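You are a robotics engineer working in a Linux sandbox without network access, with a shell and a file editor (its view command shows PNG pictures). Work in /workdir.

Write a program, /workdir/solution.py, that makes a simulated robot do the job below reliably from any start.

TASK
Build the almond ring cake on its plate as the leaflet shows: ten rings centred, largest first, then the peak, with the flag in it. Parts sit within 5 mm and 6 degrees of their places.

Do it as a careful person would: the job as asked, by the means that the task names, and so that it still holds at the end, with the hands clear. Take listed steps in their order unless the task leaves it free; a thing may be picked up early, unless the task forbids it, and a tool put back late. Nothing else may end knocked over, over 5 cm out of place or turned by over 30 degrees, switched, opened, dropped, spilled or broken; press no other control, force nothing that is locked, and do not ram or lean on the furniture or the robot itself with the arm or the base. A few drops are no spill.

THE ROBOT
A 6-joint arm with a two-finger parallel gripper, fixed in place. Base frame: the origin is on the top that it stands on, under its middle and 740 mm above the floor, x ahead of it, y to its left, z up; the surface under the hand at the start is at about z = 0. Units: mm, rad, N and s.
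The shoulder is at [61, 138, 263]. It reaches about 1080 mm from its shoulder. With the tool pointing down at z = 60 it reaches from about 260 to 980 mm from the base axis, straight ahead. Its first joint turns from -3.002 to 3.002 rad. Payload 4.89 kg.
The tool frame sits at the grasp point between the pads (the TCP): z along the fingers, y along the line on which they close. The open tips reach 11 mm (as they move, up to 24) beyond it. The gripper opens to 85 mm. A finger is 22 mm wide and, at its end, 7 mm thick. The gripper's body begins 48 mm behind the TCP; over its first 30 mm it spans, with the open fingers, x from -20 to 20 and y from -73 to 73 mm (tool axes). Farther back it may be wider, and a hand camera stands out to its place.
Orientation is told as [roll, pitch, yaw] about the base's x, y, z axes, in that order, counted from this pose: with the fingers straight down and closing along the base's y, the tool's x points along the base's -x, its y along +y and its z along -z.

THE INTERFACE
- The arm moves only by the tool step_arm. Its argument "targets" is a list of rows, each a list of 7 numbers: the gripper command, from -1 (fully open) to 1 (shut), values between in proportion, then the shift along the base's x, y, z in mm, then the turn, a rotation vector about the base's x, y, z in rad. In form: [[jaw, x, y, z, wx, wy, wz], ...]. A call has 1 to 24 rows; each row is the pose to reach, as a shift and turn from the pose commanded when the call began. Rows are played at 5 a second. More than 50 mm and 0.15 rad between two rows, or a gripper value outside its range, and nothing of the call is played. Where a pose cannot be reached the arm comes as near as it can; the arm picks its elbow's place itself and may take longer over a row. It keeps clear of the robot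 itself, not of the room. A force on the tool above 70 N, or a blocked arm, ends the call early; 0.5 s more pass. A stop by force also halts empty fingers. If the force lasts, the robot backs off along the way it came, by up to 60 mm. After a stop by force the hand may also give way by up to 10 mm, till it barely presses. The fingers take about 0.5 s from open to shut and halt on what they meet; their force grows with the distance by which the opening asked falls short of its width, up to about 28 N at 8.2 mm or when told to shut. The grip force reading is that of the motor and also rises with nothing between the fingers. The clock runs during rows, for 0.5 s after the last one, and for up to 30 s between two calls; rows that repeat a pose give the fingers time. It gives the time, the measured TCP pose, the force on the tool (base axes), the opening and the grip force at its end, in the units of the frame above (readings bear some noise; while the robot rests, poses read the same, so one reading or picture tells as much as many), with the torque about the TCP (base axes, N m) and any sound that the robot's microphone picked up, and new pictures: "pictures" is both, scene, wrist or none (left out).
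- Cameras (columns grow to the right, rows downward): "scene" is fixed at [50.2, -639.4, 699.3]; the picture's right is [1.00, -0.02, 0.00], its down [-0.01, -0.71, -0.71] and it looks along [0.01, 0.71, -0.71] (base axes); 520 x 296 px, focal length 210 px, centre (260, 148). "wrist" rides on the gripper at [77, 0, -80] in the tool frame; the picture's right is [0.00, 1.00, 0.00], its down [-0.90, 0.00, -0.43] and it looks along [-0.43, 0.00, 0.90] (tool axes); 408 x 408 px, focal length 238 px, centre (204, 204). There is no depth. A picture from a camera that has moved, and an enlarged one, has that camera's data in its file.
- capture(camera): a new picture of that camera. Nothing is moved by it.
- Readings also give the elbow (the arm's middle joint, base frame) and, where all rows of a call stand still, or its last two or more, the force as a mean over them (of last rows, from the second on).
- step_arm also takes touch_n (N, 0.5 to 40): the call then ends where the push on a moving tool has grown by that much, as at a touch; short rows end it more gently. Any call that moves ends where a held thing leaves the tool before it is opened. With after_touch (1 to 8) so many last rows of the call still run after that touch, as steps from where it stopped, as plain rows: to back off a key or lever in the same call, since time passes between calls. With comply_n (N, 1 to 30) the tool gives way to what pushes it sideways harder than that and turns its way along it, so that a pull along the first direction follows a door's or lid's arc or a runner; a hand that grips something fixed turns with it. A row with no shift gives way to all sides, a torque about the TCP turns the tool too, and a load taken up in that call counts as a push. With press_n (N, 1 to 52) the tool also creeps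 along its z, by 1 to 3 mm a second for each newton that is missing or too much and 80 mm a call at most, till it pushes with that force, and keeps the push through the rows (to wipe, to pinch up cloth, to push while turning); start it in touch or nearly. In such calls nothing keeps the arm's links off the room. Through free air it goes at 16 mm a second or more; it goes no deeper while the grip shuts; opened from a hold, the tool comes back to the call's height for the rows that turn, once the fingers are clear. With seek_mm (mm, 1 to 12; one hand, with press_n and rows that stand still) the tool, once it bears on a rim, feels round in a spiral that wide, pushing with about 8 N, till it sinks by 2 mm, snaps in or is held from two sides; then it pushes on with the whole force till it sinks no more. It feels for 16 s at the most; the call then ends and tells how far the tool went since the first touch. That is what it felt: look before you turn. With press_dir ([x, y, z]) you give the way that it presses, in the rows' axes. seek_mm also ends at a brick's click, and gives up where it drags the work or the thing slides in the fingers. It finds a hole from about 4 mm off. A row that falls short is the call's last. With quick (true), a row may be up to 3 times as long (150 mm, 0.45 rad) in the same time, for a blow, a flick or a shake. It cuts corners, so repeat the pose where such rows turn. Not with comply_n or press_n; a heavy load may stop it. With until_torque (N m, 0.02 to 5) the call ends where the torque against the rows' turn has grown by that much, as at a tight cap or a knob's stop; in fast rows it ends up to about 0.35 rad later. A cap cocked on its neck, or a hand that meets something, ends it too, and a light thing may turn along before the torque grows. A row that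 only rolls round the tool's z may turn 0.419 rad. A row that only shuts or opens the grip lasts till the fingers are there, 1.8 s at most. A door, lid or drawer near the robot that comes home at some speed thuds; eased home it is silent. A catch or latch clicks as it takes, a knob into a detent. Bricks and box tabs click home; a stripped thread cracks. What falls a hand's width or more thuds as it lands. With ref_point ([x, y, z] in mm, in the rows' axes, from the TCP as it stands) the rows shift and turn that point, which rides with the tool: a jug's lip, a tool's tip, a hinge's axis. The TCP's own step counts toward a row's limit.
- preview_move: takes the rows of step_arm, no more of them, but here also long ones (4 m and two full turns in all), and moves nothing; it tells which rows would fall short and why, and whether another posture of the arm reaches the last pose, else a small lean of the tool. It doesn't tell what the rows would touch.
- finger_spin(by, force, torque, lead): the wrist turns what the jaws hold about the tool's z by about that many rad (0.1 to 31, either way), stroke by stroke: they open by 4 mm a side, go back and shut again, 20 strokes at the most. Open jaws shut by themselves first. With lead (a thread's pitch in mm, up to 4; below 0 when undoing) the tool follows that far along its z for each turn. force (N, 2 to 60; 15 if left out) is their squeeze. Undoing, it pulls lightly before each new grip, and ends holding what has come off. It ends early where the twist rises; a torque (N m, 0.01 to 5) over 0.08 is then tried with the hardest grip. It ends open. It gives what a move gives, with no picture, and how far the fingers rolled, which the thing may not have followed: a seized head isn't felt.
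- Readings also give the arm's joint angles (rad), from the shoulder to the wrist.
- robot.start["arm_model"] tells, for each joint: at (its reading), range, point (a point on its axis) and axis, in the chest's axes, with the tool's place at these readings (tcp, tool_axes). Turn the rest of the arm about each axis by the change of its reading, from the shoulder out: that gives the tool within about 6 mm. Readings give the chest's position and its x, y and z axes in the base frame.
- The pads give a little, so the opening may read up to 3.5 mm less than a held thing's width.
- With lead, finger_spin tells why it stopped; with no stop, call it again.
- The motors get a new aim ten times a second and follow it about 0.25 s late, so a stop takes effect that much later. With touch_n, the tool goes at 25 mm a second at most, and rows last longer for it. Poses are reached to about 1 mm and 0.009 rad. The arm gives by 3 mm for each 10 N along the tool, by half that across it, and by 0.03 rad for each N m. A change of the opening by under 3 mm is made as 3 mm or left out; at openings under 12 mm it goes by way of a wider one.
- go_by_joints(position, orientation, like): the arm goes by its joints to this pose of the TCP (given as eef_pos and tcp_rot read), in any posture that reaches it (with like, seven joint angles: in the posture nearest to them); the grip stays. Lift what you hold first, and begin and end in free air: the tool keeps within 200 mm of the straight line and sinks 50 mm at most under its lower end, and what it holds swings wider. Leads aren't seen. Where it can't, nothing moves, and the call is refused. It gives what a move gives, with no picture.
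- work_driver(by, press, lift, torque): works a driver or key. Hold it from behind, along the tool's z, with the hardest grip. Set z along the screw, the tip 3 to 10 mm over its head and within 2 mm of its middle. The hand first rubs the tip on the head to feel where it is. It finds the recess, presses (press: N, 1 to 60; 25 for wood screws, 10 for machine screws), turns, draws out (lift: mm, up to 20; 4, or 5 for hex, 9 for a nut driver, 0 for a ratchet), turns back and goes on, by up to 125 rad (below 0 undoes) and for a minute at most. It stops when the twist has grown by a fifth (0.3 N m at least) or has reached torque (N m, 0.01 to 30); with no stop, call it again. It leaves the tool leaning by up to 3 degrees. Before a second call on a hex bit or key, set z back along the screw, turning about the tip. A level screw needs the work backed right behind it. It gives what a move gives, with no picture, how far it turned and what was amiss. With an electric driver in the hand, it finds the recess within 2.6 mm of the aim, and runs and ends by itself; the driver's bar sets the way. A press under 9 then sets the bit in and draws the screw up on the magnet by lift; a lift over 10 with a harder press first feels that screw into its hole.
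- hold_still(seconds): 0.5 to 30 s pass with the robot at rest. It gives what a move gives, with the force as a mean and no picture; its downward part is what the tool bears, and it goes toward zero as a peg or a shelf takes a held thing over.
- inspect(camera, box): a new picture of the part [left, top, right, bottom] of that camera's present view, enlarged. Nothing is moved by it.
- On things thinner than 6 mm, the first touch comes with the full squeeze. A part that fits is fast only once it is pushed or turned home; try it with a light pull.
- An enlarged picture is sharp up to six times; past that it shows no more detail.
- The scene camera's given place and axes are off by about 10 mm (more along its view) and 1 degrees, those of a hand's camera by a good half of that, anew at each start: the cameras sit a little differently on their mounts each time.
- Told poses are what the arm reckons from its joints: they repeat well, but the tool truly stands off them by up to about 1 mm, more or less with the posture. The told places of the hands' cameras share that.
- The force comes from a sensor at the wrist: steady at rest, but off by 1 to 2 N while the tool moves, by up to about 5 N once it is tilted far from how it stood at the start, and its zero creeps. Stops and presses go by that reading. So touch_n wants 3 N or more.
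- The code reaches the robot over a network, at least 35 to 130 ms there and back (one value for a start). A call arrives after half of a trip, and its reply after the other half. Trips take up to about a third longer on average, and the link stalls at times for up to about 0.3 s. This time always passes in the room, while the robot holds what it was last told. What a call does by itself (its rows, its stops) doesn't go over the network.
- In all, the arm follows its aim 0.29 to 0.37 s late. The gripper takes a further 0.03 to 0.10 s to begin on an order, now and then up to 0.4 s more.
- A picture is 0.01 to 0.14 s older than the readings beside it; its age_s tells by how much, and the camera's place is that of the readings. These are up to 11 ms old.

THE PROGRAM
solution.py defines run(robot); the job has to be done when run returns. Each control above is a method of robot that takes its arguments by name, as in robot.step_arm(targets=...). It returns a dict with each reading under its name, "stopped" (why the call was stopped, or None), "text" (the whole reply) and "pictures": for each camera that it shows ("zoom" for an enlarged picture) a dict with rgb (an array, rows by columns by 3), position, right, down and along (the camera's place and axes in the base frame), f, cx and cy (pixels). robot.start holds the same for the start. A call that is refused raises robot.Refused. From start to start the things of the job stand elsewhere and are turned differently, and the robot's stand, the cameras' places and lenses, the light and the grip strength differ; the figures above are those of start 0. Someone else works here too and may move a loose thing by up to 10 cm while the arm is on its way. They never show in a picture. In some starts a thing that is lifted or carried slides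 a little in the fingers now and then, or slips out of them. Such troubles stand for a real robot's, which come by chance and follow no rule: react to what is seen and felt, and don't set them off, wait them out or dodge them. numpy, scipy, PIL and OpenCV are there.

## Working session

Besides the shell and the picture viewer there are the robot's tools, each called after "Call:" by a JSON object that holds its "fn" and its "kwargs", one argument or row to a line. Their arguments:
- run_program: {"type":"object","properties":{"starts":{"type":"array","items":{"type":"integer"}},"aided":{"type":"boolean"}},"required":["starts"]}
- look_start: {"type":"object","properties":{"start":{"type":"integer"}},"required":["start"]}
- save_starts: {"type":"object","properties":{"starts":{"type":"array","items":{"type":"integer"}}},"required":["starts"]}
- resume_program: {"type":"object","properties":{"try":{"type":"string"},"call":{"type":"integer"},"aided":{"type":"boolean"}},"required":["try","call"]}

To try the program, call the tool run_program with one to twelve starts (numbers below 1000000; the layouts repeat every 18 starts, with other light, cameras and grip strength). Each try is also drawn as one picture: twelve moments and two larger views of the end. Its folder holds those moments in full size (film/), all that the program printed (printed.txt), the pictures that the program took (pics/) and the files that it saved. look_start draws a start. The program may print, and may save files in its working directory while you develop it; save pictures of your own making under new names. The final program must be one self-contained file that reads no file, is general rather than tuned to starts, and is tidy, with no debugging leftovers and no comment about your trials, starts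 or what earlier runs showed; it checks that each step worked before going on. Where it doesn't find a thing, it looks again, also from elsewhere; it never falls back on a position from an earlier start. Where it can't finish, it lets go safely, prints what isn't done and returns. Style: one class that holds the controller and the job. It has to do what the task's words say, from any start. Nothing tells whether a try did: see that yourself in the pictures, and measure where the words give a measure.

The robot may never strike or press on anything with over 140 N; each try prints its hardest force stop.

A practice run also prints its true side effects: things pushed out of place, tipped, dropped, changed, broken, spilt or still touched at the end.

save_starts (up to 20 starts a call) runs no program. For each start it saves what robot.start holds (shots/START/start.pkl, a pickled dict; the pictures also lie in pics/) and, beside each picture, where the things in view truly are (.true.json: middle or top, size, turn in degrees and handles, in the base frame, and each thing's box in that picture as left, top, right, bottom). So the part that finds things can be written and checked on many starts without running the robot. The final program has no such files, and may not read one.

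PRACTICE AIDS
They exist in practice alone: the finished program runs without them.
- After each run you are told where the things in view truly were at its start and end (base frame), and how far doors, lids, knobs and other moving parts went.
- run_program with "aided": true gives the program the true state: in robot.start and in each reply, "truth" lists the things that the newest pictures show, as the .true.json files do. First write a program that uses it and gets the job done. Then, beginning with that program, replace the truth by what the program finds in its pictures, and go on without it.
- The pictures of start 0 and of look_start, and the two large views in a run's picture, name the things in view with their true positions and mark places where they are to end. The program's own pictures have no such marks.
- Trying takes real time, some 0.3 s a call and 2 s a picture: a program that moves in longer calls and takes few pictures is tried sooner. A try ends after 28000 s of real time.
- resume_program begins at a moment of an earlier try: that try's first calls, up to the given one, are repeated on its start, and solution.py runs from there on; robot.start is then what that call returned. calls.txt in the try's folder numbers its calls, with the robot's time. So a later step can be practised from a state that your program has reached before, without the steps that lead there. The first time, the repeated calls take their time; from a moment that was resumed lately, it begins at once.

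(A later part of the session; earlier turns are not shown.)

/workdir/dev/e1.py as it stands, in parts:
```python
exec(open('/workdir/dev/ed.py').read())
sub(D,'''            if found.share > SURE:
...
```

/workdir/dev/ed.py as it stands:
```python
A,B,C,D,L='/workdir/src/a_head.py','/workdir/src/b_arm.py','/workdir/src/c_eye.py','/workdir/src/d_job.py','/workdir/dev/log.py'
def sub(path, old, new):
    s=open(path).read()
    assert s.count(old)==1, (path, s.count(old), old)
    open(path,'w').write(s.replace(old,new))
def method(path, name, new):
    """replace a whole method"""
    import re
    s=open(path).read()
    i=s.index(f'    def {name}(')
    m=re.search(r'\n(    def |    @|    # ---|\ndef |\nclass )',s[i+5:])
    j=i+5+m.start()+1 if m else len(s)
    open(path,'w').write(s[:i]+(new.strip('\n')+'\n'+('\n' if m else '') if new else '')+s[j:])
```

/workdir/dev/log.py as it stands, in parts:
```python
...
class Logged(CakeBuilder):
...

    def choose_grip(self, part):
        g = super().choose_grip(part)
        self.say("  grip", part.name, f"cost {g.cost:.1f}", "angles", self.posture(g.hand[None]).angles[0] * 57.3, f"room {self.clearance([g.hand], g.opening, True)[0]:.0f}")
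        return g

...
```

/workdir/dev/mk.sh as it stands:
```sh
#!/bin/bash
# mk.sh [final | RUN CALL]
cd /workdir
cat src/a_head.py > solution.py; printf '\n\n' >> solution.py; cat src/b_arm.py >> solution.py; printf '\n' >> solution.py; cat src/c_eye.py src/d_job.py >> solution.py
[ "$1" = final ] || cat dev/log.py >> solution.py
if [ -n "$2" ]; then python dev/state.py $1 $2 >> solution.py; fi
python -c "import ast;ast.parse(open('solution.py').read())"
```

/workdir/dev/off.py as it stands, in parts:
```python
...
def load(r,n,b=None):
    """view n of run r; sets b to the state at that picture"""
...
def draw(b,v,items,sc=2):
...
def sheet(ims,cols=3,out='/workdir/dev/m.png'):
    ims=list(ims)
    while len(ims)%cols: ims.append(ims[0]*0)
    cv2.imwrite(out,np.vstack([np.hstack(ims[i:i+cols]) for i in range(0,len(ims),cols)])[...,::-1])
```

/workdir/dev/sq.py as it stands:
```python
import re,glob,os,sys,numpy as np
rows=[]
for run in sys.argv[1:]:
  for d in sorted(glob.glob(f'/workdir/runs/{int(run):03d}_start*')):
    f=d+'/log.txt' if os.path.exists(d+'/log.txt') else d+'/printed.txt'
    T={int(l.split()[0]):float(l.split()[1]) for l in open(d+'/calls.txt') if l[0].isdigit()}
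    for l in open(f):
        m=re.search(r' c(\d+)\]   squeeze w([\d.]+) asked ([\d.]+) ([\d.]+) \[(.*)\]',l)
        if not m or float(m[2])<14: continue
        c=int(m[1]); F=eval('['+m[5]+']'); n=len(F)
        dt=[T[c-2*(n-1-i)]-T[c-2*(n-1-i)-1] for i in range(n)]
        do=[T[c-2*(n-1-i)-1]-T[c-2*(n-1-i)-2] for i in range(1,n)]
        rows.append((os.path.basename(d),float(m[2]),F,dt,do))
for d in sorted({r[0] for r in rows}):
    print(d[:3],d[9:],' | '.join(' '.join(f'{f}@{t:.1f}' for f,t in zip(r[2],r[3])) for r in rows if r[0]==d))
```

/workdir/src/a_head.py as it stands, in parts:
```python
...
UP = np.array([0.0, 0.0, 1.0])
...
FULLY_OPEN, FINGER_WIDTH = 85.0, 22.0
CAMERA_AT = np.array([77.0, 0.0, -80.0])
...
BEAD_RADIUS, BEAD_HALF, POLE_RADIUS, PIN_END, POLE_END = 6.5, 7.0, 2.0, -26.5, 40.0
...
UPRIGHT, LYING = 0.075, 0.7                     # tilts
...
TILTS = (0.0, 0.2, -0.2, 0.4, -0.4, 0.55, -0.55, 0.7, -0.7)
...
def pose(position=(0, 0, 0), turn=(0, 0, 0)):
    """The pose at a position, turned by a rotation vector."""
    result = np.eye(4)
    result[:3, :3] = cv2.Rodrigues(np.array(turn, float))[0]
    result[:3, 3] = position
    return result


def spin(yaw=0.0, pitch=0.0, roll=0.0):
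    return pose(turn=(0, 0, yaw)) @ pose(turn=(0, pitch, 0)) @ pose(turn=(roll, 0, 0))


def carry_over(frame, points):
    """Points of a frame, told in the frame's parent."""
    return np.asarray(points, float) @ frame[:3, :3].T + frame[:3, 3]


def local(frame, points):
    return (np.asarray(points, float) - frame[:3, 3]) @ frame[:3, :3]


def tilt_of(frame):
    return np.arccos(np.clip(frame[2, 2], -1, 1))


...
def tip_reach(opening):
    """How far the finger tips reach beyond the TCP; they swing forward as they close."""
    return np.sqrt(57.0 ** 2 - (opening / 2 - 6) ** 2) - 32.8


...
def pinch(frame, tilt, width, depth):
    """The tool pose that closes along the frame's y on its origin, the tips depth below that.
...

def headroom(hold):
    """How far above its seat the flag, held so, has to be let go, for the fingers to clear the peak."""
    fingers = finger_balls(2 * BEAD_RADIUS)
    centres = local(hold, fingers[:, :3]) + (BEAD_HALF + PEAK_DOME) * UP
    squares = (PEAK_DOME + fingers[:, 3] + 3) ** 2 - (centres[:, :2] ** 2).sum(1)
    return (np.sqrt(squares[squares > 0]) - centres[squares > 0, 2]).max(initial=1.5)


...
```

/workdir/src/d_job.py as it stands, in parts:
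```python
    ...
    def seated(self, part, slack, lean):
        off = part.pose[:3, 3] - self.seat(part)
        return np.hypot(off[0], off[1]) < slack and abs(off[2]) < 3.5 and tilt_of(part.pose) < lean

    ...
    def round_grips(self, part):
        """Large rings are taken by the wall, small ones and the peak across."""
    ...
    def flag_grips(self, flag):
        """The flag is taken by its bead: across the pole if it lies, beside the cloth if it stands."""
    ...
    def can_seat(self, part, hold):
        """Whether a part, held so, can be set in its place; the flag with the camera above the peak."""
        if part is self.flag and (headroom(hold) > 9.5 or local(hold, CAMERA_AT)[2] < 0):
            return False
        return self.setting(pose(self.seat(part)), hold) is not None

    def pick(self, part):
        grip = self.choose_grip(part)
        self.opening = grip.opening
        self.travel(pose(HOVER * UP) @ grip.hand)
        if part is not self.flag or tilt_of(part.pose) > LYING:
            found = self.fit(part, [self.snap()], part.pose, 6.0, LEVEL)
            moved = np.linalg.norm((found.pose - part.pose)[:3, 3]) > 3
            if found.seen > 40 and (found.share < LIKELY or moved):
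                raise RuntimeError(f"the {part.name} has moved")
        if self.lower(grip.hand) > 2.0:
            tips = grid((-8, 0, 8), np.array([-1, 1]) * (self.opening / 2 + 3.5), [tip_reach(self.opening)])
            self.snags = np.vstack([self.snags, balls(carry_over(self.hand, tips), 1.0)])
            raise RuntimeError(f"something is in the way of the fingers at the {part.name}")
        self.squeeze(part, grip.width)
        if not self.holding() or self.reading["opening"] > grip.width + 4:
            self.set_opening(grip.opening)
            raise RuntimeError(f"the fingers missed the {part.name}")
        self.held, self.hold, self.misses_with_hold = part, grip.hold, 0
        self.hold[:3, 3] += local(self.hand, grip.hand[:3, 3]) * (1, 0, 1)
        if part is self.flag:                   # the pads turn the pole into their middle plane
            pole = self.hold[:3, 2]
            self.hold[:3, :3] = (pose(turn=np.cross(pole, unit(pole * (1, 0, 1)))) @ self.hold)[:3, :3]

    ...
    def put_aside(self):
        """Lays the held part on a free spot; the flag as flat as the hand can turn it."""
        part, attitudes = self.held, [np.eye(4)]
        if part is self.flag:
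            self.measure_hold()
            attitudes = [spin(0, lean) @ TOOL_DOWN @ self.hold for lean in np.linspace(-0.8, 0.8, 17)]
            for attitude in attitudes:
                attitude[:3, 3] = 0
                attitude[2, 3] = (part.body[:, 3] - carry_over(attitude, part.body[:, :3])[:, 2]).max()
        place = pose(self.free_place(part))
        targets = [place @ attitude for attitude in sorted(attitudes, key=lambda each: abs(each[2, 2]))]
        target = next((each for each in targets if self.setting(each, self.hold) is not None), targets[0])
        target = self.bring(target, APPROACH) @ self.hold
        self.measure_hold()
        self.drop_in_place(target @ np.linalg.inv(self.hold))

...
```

View /workdir/dev/m.png

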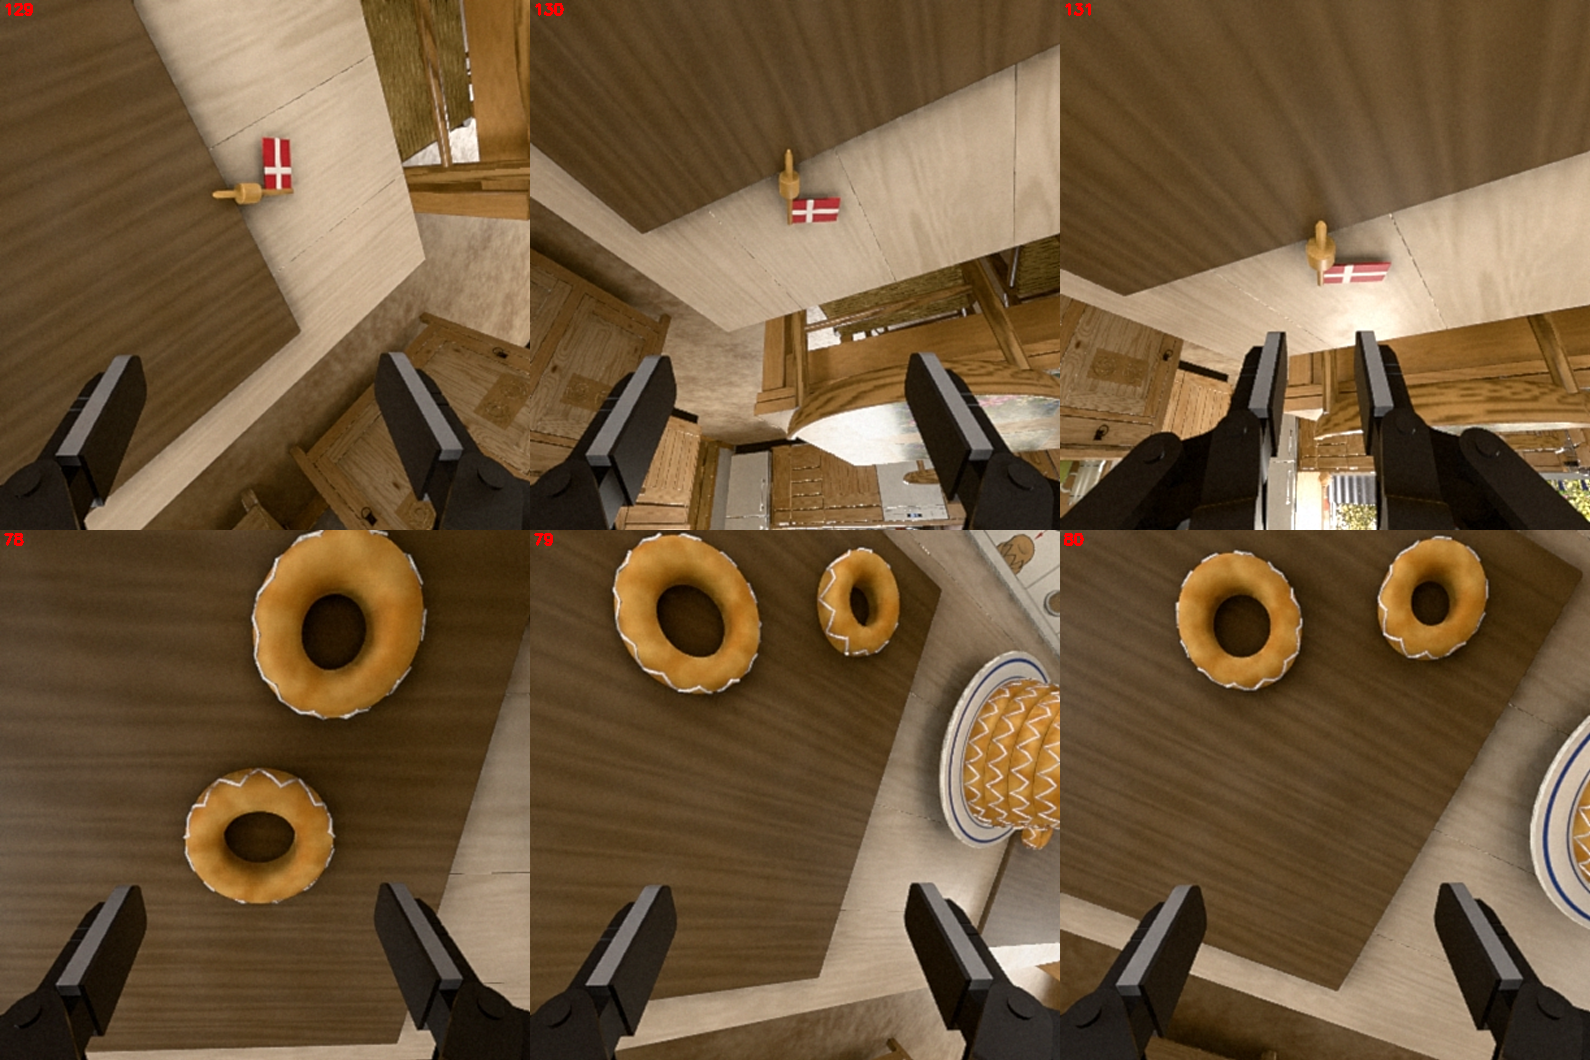

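```bash
cd /workdir; cp -r src src_v6; cat > /tmp/e.py <<'E'
exec(open('/workdir/dev/ed.py').read())
sub(D,'''    def choose_grip(self, part):
        """The grip with the most room for fingers and arm, and from which the part can be seated."""
        grips = list(self.flag_grips(part) if part is self.flag else self.round_grips(part))
''','''    def makeshift_grips(self, flag):
        """A lying flag whose bead is hemmed in is taken by the pin or end to end, to be laid aside."""
        ends = carry_over(flag.pose, [PIN_END * UP, POLE_END * UP])
        heading = np.arctan2(flag.pose[1, 2], flag.pose[0, 2])
        pin = pose(carry_over(flag.pose, (PIN_END + 6.5) * UP))
        middle = pose((*ends.mean(0)[:2], ends[:, 2].min()))
        for turn in (heading, heading + np.pi):
            for tilt in TILTS:
                hand = pinch(pin @ spin(turn), tilt, 2 * POLE_RADIUS, 2.5)
                x, _, z = local(hand, flag.pose[:3, 3])
                if np.hypot(max(abs(x) - FINGER_WIDTH / 2, 0), max(z - tip_reach(0), 0)) > BEAD_HALF + 1.5:
                    yield Record(hand=hand, width=2 * POLE_RADIUS, opening=18.0, cost=6 + 3 * abs(tilt))
            for shift, depth in itertools.product((0, -6, 6), (4.0, 1.5)):
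                hand = pinch(middle @ spin(turn + np.pi / 2) @ pose((shift, 0, 0)), 0.0, POLE_END - PIN_END, depth)
                yield Record(hand=hand, width=POLE_END - PIN_END, opening=POLE_END - PIN_END + 10,
                             cost=9 + 0.1 * abs(shift) - 0.5 * depth)

    def choose_grip(self, part):
        """The grip with the most room for fingers and arm, and from which the part can be seated."""
        grips = list(self.flag_grips(part) if part is self.flag else self.round_grips(part))
        if part is self.flag and tilt_of(part.pose) > LYING:
            grips += self.makeshift_grips(part)
''')
sub(D,'''        if part is self.flag and (headroom(hold) > 9.5 or local(hold, CAMERA_AT)[2] < 0):
''','''        if part is self.flag and (end_to_end(hold) or headroom(hold) > 9.5 or local(hold, CAMERA_AT)[2] < 0):
''')
sub(D,'''        if part is self.flag:                   # the pads turn the pole into their middle plane
''','''        if part is self.flag and not end_to_end(self.hold):     # the pads turn the pole between them
''')
sub(A,'''def headroom(hold):''','''def end_to_end(hold):
    """Whether the flag, held so, has its pole along the line on which the fingers close."""
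    return abs(hold[1, 2]) > 0.7


def headroom(hold):''')
sub(D,'''        targets = [place @ attitude for attitude in sorted(attitudes, key=lambda each: abs(each[2, 2]))]
''','''        attitudes.sort(key=lambda each: abs(each[2, 2]) + 0.3 * abs(each[2, 0]))
        targets = [place @ attitude for attitude in attitudes]
''')
E
python3 /tmp/e.py; cat dev/log.py | sed -n 120,235p; ls runs/048_start63/s*.pkl | tr '\n' ' ' | sed 's/runs.048_start63.//g'; ls runs/048_start56/s*.pkl | tr '\n' ' ' | sed 's/runs.048_start56.//g'
```

```text
    def shift_leaflet(self, by):
        self.say("shift leaflet", f"{by:.0f}", self.leaf())
        r = super().shift_leaflet(by)
        self.say("shifted", self.leaf())
        return r

    KEEP = ("opening mount hand_in_camera gains leaflet leaflet_home least_swing level tries cake_in_doubt hold snags holder misses_with_hold bite first_places count").split()

    def advance(self):
        state = {k: getattr(self, k) for k in self.KEEP}
        state.update(poses=[p.pose for p in [self.plate] + self.parts], held=self.held and self.held.name, calls=self.robot.calls,
                     start={k: self.robot.start[k] for k in ('arm_model', 'chest position')})
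        pickle.dump(state, open(f"s{self.robot.calls:04d}.pkl", "wb"))
        super().advance()

    def restore(self, state):
        for k in self.KEEP:
            if k in state:
                setattr(self, k, state[k])
        for p, frame in zip([self.plate] + self.parts, state["poses"]):
            p.pose = frame
        self.held = next((p for p in self.parts if p.name == state["held"]), None)
        self.robot.calls = state["calls"]
        self.survey = lambda: None

    def attempt(self, step):
        def traced():
            try:
                step()
            except Exception:
                print("".join(traceback.format_exc().splitlines(True)[-9:]))
                raise
        return super().attempt(traced)

    def verdict(self):
        truth = self.robot.capture(camera="scene").get("truth")
        if not truth:
            return
        self.truth = truth
        plate = self.true_of(self.plate)
        out = []
        for p in self.parts:
            t = self.true_of(p)
            if t is None:
                out.append("?")
                continue
            c = np.array(t["centre"]) - np.array(plate["centre"])
            if p.kind == "flag":
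                c[:2] -= 14.35 * np.array([np.cos(np.radians(t["yaw"])), np.sin(np.radians(t["yaw"]))])
            out.append(f"{np.hypot(*c[:2]):.0f}/{c[2] - 15 - p.seat - {'ring': 8, 'peak': 12.5, 'flag': 6.75}[p.kind]:.0f}/{t['tilt']}")
        print("TRUE off/z/tilt", " ".join(out))

    def leaf(self):
        c = carry_over(self.leaflet, [0, 96.5, 133])
        s = f"{c} {np.degrees(np.arctan2(self.leaflet[1, 0], self.leaflet[0, 0])):.1f} limit {self.least_swing:.2f}"
        for t in self.robot.capture(camera="scene").get("truth") or []:
            if "leaflet" in t["name"]:
                s += f" true {t['centre']} {t['yaw']} {t['tilt']}"
        return s

    def inspect_cake(self):
        self.fits = []
        level = self.level
        super().inspect_cake()
        self.say("inspect", level, "->", self.level, " ".join(f"{f.share:.2f}/{f.seen}" for f in self.fits[len(self.fits) - level:]))
        self.say("   offs", " ".join(f"{np.linalg.norm((p.pose[:3, 3] - self.seat(p))[:2]):.1f}" for p in self.parts[:level]))

    def find_holder(self, views):
        super().find_holder(views)
        self.say("  holder", self.holder[:, :2].mean(0) - self.flag.pose[:2, 3] if len(self.holder) else None)

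    def lower(self, goal):
        r = super().lower(goal)
        self.say("  lower", f"left {r:.1f}", (self.hand - goal)[:3, 3], "F", self.reading["contact_force"], (self.reading["stopped"] or "")[:40])
        return r

    def squeeze(self, part, width):
        self.forces = []
        super().squeeze(part, width)
        self.say("  squeeze", f"w{width:.1f} asked {self.opening:.1f}", self.reading["opening"], self.forces[::2])

    forces = []

    def set_opening(self, *a):
        super().set_opening(*a)
        self.forces.append(self.reading["gripper_force"])

    def lose(self):
        self.say("  LOST", self.held.name, self.reading["eef_pos"], self.reading["stopped"], self.reading.get("sound"), self.reading["opening"])
        super().lose()


class Counting:
    def __init__(self, robot):
        self._r, self.calls = robot, 0

    def __getattr__(self, name):
        value = getattr(self._r, name)
        if name in ("step_arm", "capture", "inspect", "hold_still", "go_by_joints", "preview_move"):
            def call(**kw):
                self.calls += 1
                signal.setitimer(signal.ITIMER_VIRTUAL, 200)
                if self.calls > 1500:
                    raise SystemError("too many calls")
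                return value(**kw)
            return call
        return value


STATE = None


def run(robot):
    import contextlib
    with open("log.txt", "w", buffering=1) as log, contextlib.redirect_stdout(log):
        logged_run(robot)
s0052.pkl s0069.pkl s0075.pkl s0090.pkl s0096.pkl s0112.pkl s0118.pkl s0134.pkl s0140.pkl s0155.pkl s0161.pkl s0175.pkl s0181.pkl s0187.pkl s0202.pkl s0208.pkl s0216.pkl s0235.pkl s0241.pkl s0257.pkl s0263.pkl s0277.pkl s0283.pkl s0298.pkl s0304.pkl s0312.pkl s0320.pkl s0328.pkl s0336.pkl s0344.pkl s0352.pkl s0360.pkl s0368.pkl s0376.pkl s0384.pkl s0392.pkl s0400.pkl s0408.pkl s0416.pkl s0424.pkl s0432.pkl s0440.pkl s0448.pkl s0456.pkl s0464.pkl s0052.pkl s0067.pkl s0073.pkl s0090.pkl s0096.pkl s0112.pkl s0118.pkl s0134.pkl s0140.pkl s0155.pkl s0161.pkl s0176.pkl s0182.pkl s0197.pkl s0203.pkl s0212.pkl s0231.pkl s0246.pkl s0259.pkl s0274.pkl s0280.pkl s0296.pkl s0302.pkl s0316.pkl s0322.pkl s0337.pkl s0343.pkl s0352.pkl s0360.pkl s0368.pkl s0386.pkl s0405.pkl s0420.pkl 
```

```bash
cd /workdir; dev/mk.sh 048_start63 304
```

```text
(no output)
```

Call:
{"fn": "resume_program", "kwargs": {
  "try": "048_start63",
  "call": 304,
  "aided": true
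}}

```text
start 63: the program ran to its end; ended at 813 s after 89 calls; force stops 0; side effects: none; picture: runs/049_start63/film.png
truly, at the start (base frame, mm): footed cake plate middle [569.0, 11.0, 15.0], turned 48.0 degrees; almond ring middle [395.0, -438.0, 14.0], turned -122.0 degrees; almond ring middle [974.0, 154.0, 16.0], turned 122.0 degrees; almond ring middle [302.0, -221.0, 16.0], turned 136.0 degrees; almond ring middle [583.0, -263.0, 16.0], turned 22.0 degrees; almond ring middle [848.0, 26.0, 16.0], turned 49.0 degrees; almond ring middle [808.0, 304.0, 16.0], turned -132.0 degrees; almond ring middle [786.0, 176.0, 16.0], turned 49.0 degrees; almond ring middle [472.0, -192.0, 16.0], turned -46.0 degrees; almond ring middle [378.0, -87.0, 16.0], turned 116.0 degrees; almond ring middle [745.0, 80.0, 16.0], turned 49.0 degrees; almond peak middle [869.0, 248.0, 21.0], turned 150.0 degrees; cake flag middle [648.0, 168.0, 12.0], turned -68.0 degrees; left cooling board middle [414.0, -237.0, 4.0], turned 45.0 degrees
truly, at the end (base frame, mm): footed cake plate middle [569.0, 11.0, 15.0], turned 48.0 degrees; almond ring middle [569.0, 11.0, 38.0], turned -82.0 degrees; almond ring middle [570.0, 11.0, 54.0], turned 32.0 degrees; almond ring middle [569.0, 11.0, 70.0], turned 155.0 degrees; almond ring middle [569.0, 9.0, 86.0], turned 42.0 degrees; almond ring middle [568.0, 10.0, 102.0], turned 48.0 degrees; almond ring middle [570.0, 11.0, 118.0], turned -153.0 degrees; almond ring middle [570.0, 10.0, 134.0], turned 38.0 degrees; almond ring middle [569.0, 11.0, 150.0], turned -2.0 degrees; almond ring middle [570.0, 10.0, 166.0], turned 136.0 degrees; almond ring middle [569.0, 11.0, 182.0], turned 39.0 degrees;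 almond peak middle [570.0, 10.0, 202.0], turned 129.0 degrees; cake flag middle [555.0, 10.0, 229.0], turned 179.0 degrees; ring cake leaflet middle [411.0, 219.0, 133.0], turned 53.0 degrees
```

```bash
cd /workdir; cat runs/049_start63/log.txt | cut -c1-200
```

```text
[611s p116 c308] look flag n1 share 0.96/254 [648.5 167.4  12.6] t90.7 err[ 0.5 -0.6  0.6] T90 seat-off 
[611s p116 c308]   holder [ 14.5 -12.5]
[611s p116 c308]   grip flag cost 8.3 angles [  4.5   0.   -0.  -72.7] room 12
[619s p117 c311]   lower left 0.0 [0.7 0.1 0.8] F [-1.8, -1.8, -8.6] 
[621s p117 c312]   squeeze w66.5 asked 60.9 65.9 [19.3]
[623s p118 c314]   hold SLID [ 0.1 -0.2 -0.2] 1deg n1 share 0.96/119 [647.5 167.8  43.6] t89.7 err[ 0.5 -0.2  0.6] T90 | was 90.6 err[ 1.2 -0.5  0.7] T90 F 18.5
[626s p119 c316]   hold SLID [-0.8 -0.1  0.9] 0deg n1 share 0.87/119 [733.3  70.   36.8] t90.0 err[ 0.3 -1.  -0.2] T91 | was 90.4 err[ 0.5 -0.5  0.6] T91 F 19.2
[642s p121 c323] look flag n1 share 0.98/254 [731.1  65.5  11.6] t91.6 err[ 1.1 -0.5  0.6] T92 seat-off 
[642s p121 c323]   holder [-80.5  97.3]
[642s p121 c323]   grip flag cost 0.2 angles [ -5.1   0.   -0.  -29. ] room 36
[649s p122 c326]   lower left 0.0 [-0.3  0.5 -0.3] F [-1.6, 0.2, -0.6] 
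[651s p122 c327]   squeeze w13.0 asked 7.4 12.8 [19.7]
[652s p123 c329]   hold SLID [ 0.2 -0.3  0.2] 1deg n1 share 0.94/97 [731.3  65.4  43.2] t91.7 err[ 1.3 -0.6  0.2] T91 | was 91.3 err[ 1.2 -0.1  0.6] T91 F 20.0
[662s p124 c332]   hover same 0.83/846 [555.9   8.3 258.8] t0.4 err[-0.1 -0.7 -0.2] T0
[662s p124 c332]   mouth True [-0.5 -1.5] headroom 5.6
[693s p128 c344] look flag n37 share 0.93/224 [553.9  10.3 227.1] t7.2 err[ 0.9  0.3 -0.9] T7 seat-off [-1.4  0.2  0.2]
[693s p128 c344]   peak [571.   10.  202.3] t0.0 err[1.  0.  0.3] T0 off [ 0.6 -0.1 -0.2] bead [ 2.  -0.3 32.4]
[693s p128 c344]   grip flag cost 2.5 angles [ -14.1    0.    -0.  -166.2] room 20
[707s p128 c347]   lower left 0.0 [ 0.2  0.5 -0.6] F [-0.7, -0.6, -0.3] 
[709s p128 c348]   squeeze w13.0 asked 7.4 12.8 [19.1]
[743s p132 c360] look flag n37 share 0.93/220 [556.3   9.9 228.2] t1.8 err[ 1.3 -0.1 -0.8] T2 seat-off [ 0.5 -0.3 -0.1]
[743s p132 c360]   peak [570.7   9.6 202.5] t0.0 err[ 0.7 -0.4  0.5] T0 off [ 0.4 -0.6  0. ] bead [-0.1 -0.2 31.9]
[767s p136 c369] inspect 12 -> 12 0.91/265 0.93/97 0.62/74 0.53/62 0.62/65 0.64/67 0.68/80 0.43/86 0.51/87 0.61/79 0.53/93 0.80/242
[767s p136 c369]    offs 0.1 0.8 0.9 1.4 0.3 0.4 1.2 0.3 0.7 1.1 1.0 0.8
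[770s p136 c371] shift leaflet -30 [437.3 243.6 133. ] 52.5 limit -3.14 true [431.0, 242.0, 133.0] 53.0 0
[811s p140 c390] shifted [418.6 220.  133. ] 52.5 limit -0.74 true [411.0, 219.0, 133.0] 53.0 0
[813s p140 c391] END level 12 cpu 8
TRUE off/z/tilt 0/0/0 1/0/0 0/0/0 2/0/0 1/0/0 1/0/0 1/0/0 0/0/0 1/0/0 0/0/0 1/-0/0 1/0/2
```

```bash
cd /workdir; sed -n '308,314p' runs/049_start63/calls.txt | cut -c1-420; grep -h "lower left" runs/048_*/log.txt | awk -F'F ' '{print $2}' | tr -d '[],' | awk '{print int($3)}' | sort -n | uniq -c | tr '\n' ';'; cat > /tmp/a.py <<'E'
exec(open('/workdir/dev/off.py').read())
ims=[]
for n in (117,118,119):
    b,v=load('049_start63',n)
    im=draw(b,v,[],1.3)
    ims.append(im)
sheet(ims,3)
E
python3 /tmp/a.py
```

```text
308 611.2 s step_arm
309 611.2 s capture
310 615.7 s step_arm
311 615.8 s capture
312 618.9 s step_arm
313 620.8 s step_arm
314 622.7 s step_arm
      6 -1;    134 0;     21 1;      1 2;      1 4;
```

View /workdir/dev/m.png

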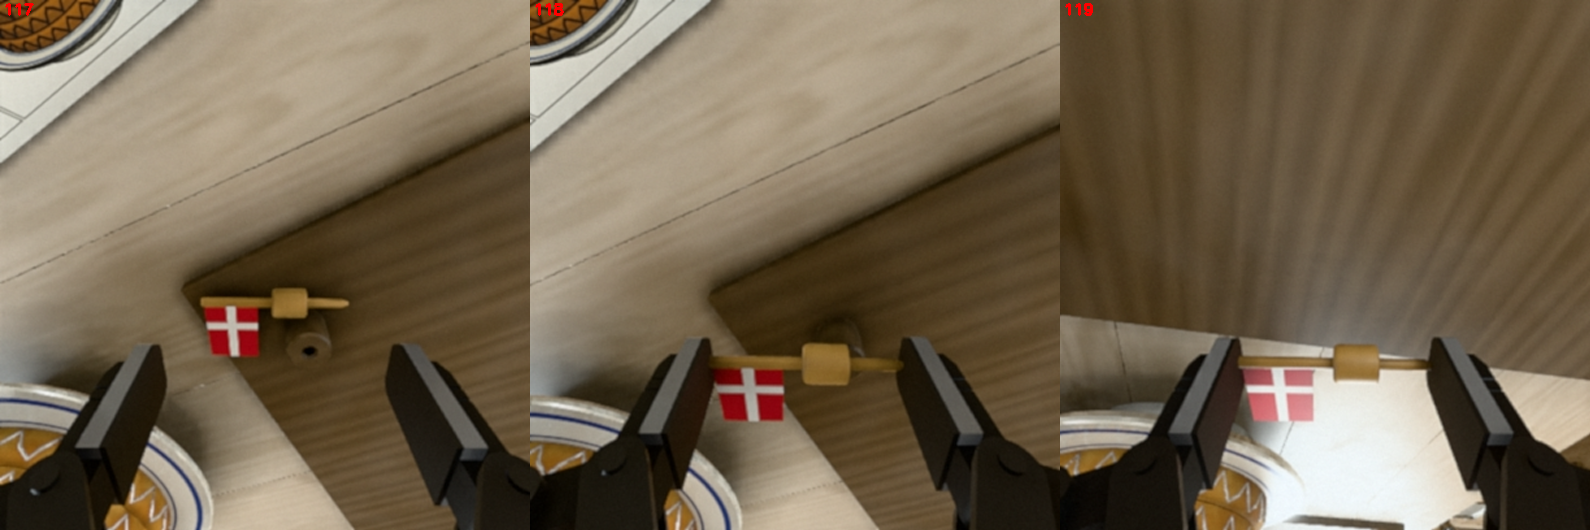

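```bash
cd /workdir; dev/mk.sh 048_start56 343
```

```text
(no output)
```

Call:
{"fn": "resume_program", "kwargs": {
  "try": "048_start56",
  "call": 343,
  "aided": true
}}

```text
start 56: the program ran to its end; ended at 962 s after 114 calls; force stops 0; side effects: none; picture: runs/050_start56/film.png
truly, at the start (base frame, mm): footed cake plate middle [600.0, 50.0, 15.0], turned 126.0 degrees; almond ring middle [403.0, -399.0, 14.0], turned 118.0 degrees; almond ring middle [972.0, 196.0, 16.0], turned 44.0 degrees; almond ring middle [322.0, -194.0, 16.0], turned 45.0 degrees; almond ring middle [583.0, -208.0, 16.0], turned 45.0 degrees; almond ring middle [883.0, 77.0, 16.0], turned -141.0 degrees; almond ring middle [872.0, 333.0, 16.0], turned -125.0 degrees; almond ring middle [816.0, 175.0, 16.0], turned -134.0 degrees; almond ring middle [467.0, -148.0, 16.0], turned 45.0 degrees; almond ring middle [424.0, -65.0, 16.0], turned 30.0 degrees; almond ring middle [754.0, 125.0, 16.0], turned 44.0 degrees; almond peak middle [780.0, 272.0, 21.0], turned -39.0 degrees; cake flag middle [1002.0, 303.0, 7.0], turned 107.0 degrees; ring cake leaflet middle [410.0, 208.0, 133.0], turned 42.0 degrees; left cooling board middle [449.0, -201.0, 4.0], turned 45.0 degrees; right cooling board middle [846.0, 209.0, 14.0], turned 44.0 degrees
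truly, at the end (base frame, mm): footed cake plate middle [600.0, 50.0, 15.0], turned 126.0 degrees; almond ring middle [599.0, 50.0, 38.0], turned 168.0 degrees; almond ring middle [600.0, 49.0, 54.0], turned -47.0 degrees; almond ring middle [601.0, 49.0, 70.0], turned 66.0 degrees; almond ring middle [601.0, 49.0, 86.0], turned 67.0 degrees; almond ring middle [601.0, 49.0, 102.0], turned -170.0 degrees; almond ring middle [601.0, 50.0, 118.0], turned -144.0 degrees; almond ring middle [600.0, 48.0, 134.0], turned -143.0 degrees; almond ring middle [600.0, 49.0, 150.0], turned 42.0 degrees; almond ring middle [600.0, 49.0, 166.0], turned 50.0 degrees; almond ring middle [601.0, 49.0, 182.0], turned 45.0 degrees; almond peak middle [601.0, 50.0, 203.0], turned -60.0 degrees; cake flag middle [591.0, 40.0, 229.0], turned -135.0 degrees; ring cake leaflet middle [410.0, 205.0, 133.0], turned 42.0 degrees
```

```bash
cd /workdir; cat runs/050_start56/log.txt | cut -c1-200
```

```text
[711s p130 c348] look flag n1 share 1.00/238 [1002.4  302.4    7.2] t99.0 err[ 0.4 -0.6  0.2] T99 seat-off 
[711s p130 c348]   holder None
[711s p130 c348]   grip flag cost 3.1 angles [  7.8 -31.2   5.    8.2] room 7
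[717s p131 c351]   lower left 3.6 [0.1 0.3 3.6] F [2.3, 0.4, 1.2] stopped in row 12: the force on the tool
Trying again: something is in the way of the fingers at the flag.
[728s p133 c356] look flag n1 share 0.99/240 [1001.9  302.1    8.2] t99.0 err[-0.1 -0.9  1.2] T99 seat-off 
[728s p133 c356]   holder None
[728s p133 c356]   grip flag cost 7.3 angles [  7.4 -39.7   6.3   7.5] room 10
[733s p134 c359]   lower left 1.9 [ 0.6 -0.3  1.9] F [2.6, 0.1, 2.0] stopped in row 11: the force on the tool
[740s p134 c364]   squeeze w13.0 asked 3.5 4.4 [1.4, 0.1, 0.1]
Trying again: the fingers missed the flag.
[753s p136 c370] look flag n1 share 1.00/238 [1008.2  304.5    7.4] t98.1 err[ 0.2 -0.5  1.4] T98 seat-off 
[753s p136 c370]   holder None
[753s p136 c370]   grip flag cost 8.9 angles [  7.3 -30.9   6.4  10.6] room 15
[758s p137 c373]   lower left 0.0 [ 0.5  0.9 -0.3] F [1.9, 0.3, 1.0] 
[760s p137 c374]   squeeze w4.0 asked 0.0 3.9 [22.4]
[762s p138 c376]   hold edge-on [1007.6  305.    39.5] t98.3 err[-0.4 -0.   1.5] T98
[767s p139 c378]   hold edge-on [833.9 177.3  35.9] t89.4 err[0.9 1.3 0.9] T89
[783s p141 c385] look flag n1 share 1.00/252 [834.8 175.3  12.5] t89.7 err[ 0.8 -0.7  0.5] T90 seat-off 
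[783s p141 c385]   holder None
[783s p141 c385]   grip flag cost 0.3 angles [  2.8   0.   -0.  125.9] room 52
[792s p142 c388]   lower left 0.0 [0.  0.5 0.4] F [0.8, -0.2, 0.0] 
[793s p142 c389]   squeeze w13.0 asked 7.4 12.7 [16.1]
[797s p143 c392]   hold SLID [-0.1 -0.3 -2.2] 1deg n1 share 0.90/96 [747.1 128.6  45.9] t90.3 err[ 1.1 -1.4  1.9] T90 | was 89.7 err[ 1.1 -1.   0.2] T90 F 15.8
[810s p144 c396]   hover same 0.94/804 [587.   44.7 258.6] t0.2 err[ 1.  -1.3  0.6] T1
[810s p144 c396]   mouth True [ 0.  -0.5] headroom 5.8
[842s p148 c408] look flag n37 share 0.90/349 [589.5  38.  227.6] t6.6 err[ 0.5 -0.  -0.4] T7 seat-off [-0.9 -0.7  0.5]
[842s p148 c408]   peak [601.4  50.5 202.7] t0.0 err[ 0.4 -0.5 -0.3] T0 off [0.5 1.1 0.1] bead [ 2.3  0.2 32.3]
[842s p148 c408]   grip flag cost 2.4 angles [  -9.2    0.    -0.  -125.5] room 20
[855s p148 c411]   lower left 0.0 [ 0.6 -0.3  0.4] F [0.9, 0.2, 0.0] 
[856s p148 c412]   squeeze w13.0 asked 7.4 12.7 [16.2]
[889s p152 c424] look flag n37 share 0.91/345 [592.   39.8 228.7] t0.6 err[ 1.  -0.2 -0.3] T0 seat-off [ 1.2  0.6 -0.1]
[889s p152 c424]   peak [601.7  49.8 202.6] t0.0 err[ 0.7 -0.2 -0.4] T0 off [0.8 0.4 0. ] bead [-0.4  0.1 31.9]
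[913s p156 c433] inspect 12 -> 12 0.92/382 0.95/98 0.72/71 0.56/68 0.56/66 0.65/69 0.59/85 0.53/81 0.66/82 0.68/88 0.52/104 0.84/250
[913s p156 c433]    offs 0.9 0.7 0.6 1.7 0.4 1.2 1.2 1.1 1.0 0.9 1.0 1.3
[917s p156 c435] shift leaflet -39 [444.1 230.6 133. ] 42.5 limit -3.14 true [439.0, 232.0, 133.0] 42.0 0
[960s p160 c454] shifted [415.9 204.1 133. ] 42.5 limit -0.54 true [410.0, 205.0, 133.0] 42.0 0
[962s p160 c455] END level 12 cpu 9
TRUE off/z/tilt 1/0/0 1/0/0 1/0/0 1/0/0 1/0/0 1/0/0 2/0/0 1/0/0 1/0/0 1/0/0 1/0/0 1/0/0
```

```bash
cd /workdir; cat > /tmp/e.py <<'E'
exec(open('/workdir/dev/ed.py').read())
sub(D,"opening=18.0, cost=6 + 3 * abs(tilt))","opening=18.0, cost=3 + 3 * abs(tilt))")
sub(D,"cost=9 + 0.1 * abs(shift) - 0.5 * depth)","cost=7 + 0.1 * abs(shift) - 0.5 * depth)")
E
python3 /tmp/e.py; python3 dev/sq.py 48; grep -h "squeeze w\(38\|50\|60\|70\)" runs/048_*/log.txt | awk '{print $5,$8,$9,$10,$11}' | sort | awk '{a[$1]=a[$1]" "$2$3$4} END{for(k in a) print k,a[k]}'
```

```text
048 36 11.1@1.3 | 9.9@1.3 | 10.6@1.4 | 6.7@1.3 | 5.3@1.3 | 10.1@1.3 | 9.1@1.5 | 7.9@1.5 | 11.0@2.1 | 7.1@1.3 | 16.2@2.1
048 37 13.5@1.3 | 9.7@1.2 | 9.4@1.3 | 8.8@1.5 | 4.8@1.3 | 8.0@1.9 | 7.9@1.3 | 6.7@1.3 | 12.3@2.0 | 7.0@1.3 | 13.5@1.3
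048 38 7.3@1.3 | 4.8@1.3 | 5.6@1.3 | 4.1@1.3 6.5@1.3 | 7.3@1.3 | 7.4@1.3 | 6.6@1.3 | 8.3@1.3 | 5.0@1.3 | 5.7@1.3 | 5.6@1.3 | 5.6@1.3
048 53 12.7@2.1 | 12.8@1.5 | 6.0@1.3 | 5.8@1.3 | 10.6@1.3 | 6.5@1.3 | 9.8@1.3 | 7.2@1.3 | 12.4@2.1 | 14.8@1.9 | 14.0@1.9
048 56 7.6@1.4 | 4.7@2.0 6.4@1.3 | 5.8@1.4 | 7.3@1.3 | 7.5@1.3 | 7.0@1.5 | 7.7@1.4 | 6.0@1.3 | 6.4@1.3 | 6.1@1.3 | 5.9@1.4 | 6.0@1.4 | 5.4@1.4
048 57 8.8@1.3 | 8.5@1.3 | 6.4@1.3 | 8.2@1.4 | 6.2@1.3 | 6.6@1.3 | 8.6@1.3 | 4.5@1.3 9.1@1.3 | 8.6@1.9 | 8.7@1.3 | 5.5@1.3
048 60 10.5@1.3 | 10.5@1.3 | 7.0@1.3 | 7.7@1.4 | 8.7@1.4 | 6.1@1.3 | 7.4@1.3 | 10.7@1.4 | 9.0@1.3 | 12.7@2.1 | 12.7@1.3
048 63 3.9@1.3 6.4@1.3 | 8.8@1.3 | 6.4@1.4 | 5.8@1.3 | 6.5@1.3 | 7.1@1.3 | 9.0@1.3 | 9.1@2.0 | 8.7@2.0 | 8.8@2.1 | 8.3@1.3
048 66 3.6@1.4 6.4@1.3 | 7.2@1.3 | 6.3@1.4 | 8.1@1.3 | 7.5@1.3 | 5.9@1.4 | 8.2@1.3 | 9.1@1.3 | 6.4@1.3 | 7.1@1.3 | 5.4@1.3 | 7.9@1.3
048 7 7.8@1.4 | 3.3@1.3 6.1@1.3 | 6.3@1.3 | 7.4@1.3 | 7.5@1.3 | 6.5@1.4 | 8.1@1.3 | 5.3@1.3 | 7.9@1.9 | 7.3@1.3 | 10.0@1.3
w50.0  46.4[7.0] 46.4[7.1] 46.7[5.6] 46.8[5.4] 46.8[6.0] 46.8[7.3] 46.9[14.8] 47.1[8.7] 47.2[12.7] 48.0[8.8]
w60.0  56.7[5.9] 56.8[12.4] 56.8[9.0] 57.1[11.0] 57.2[12.3] 57.2[7.1] 57.3[5.7] 57.9[7.9] 58.0[8.6] 58.2[8.7]
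w70.0  65.1[4.5,9.1] 66.3[7.2] 66.4[7.9] 66.8[6.0] 66.9[5.3] 66.9[6.7] 67.1[6.1] 67.1[6.4] 67.2[10.7] 67.2[5.0] 67.6[6.4] 68.5[9.1]
w38.0  34.7[5.5] 34.7[5.6] 34.8[5.4] 35.3[14.0] 35.6[12.7] 35.6[13.5] 35.7[16.2] 35.8[8.3] 36.0[10.0] 36.0[7.9]
```

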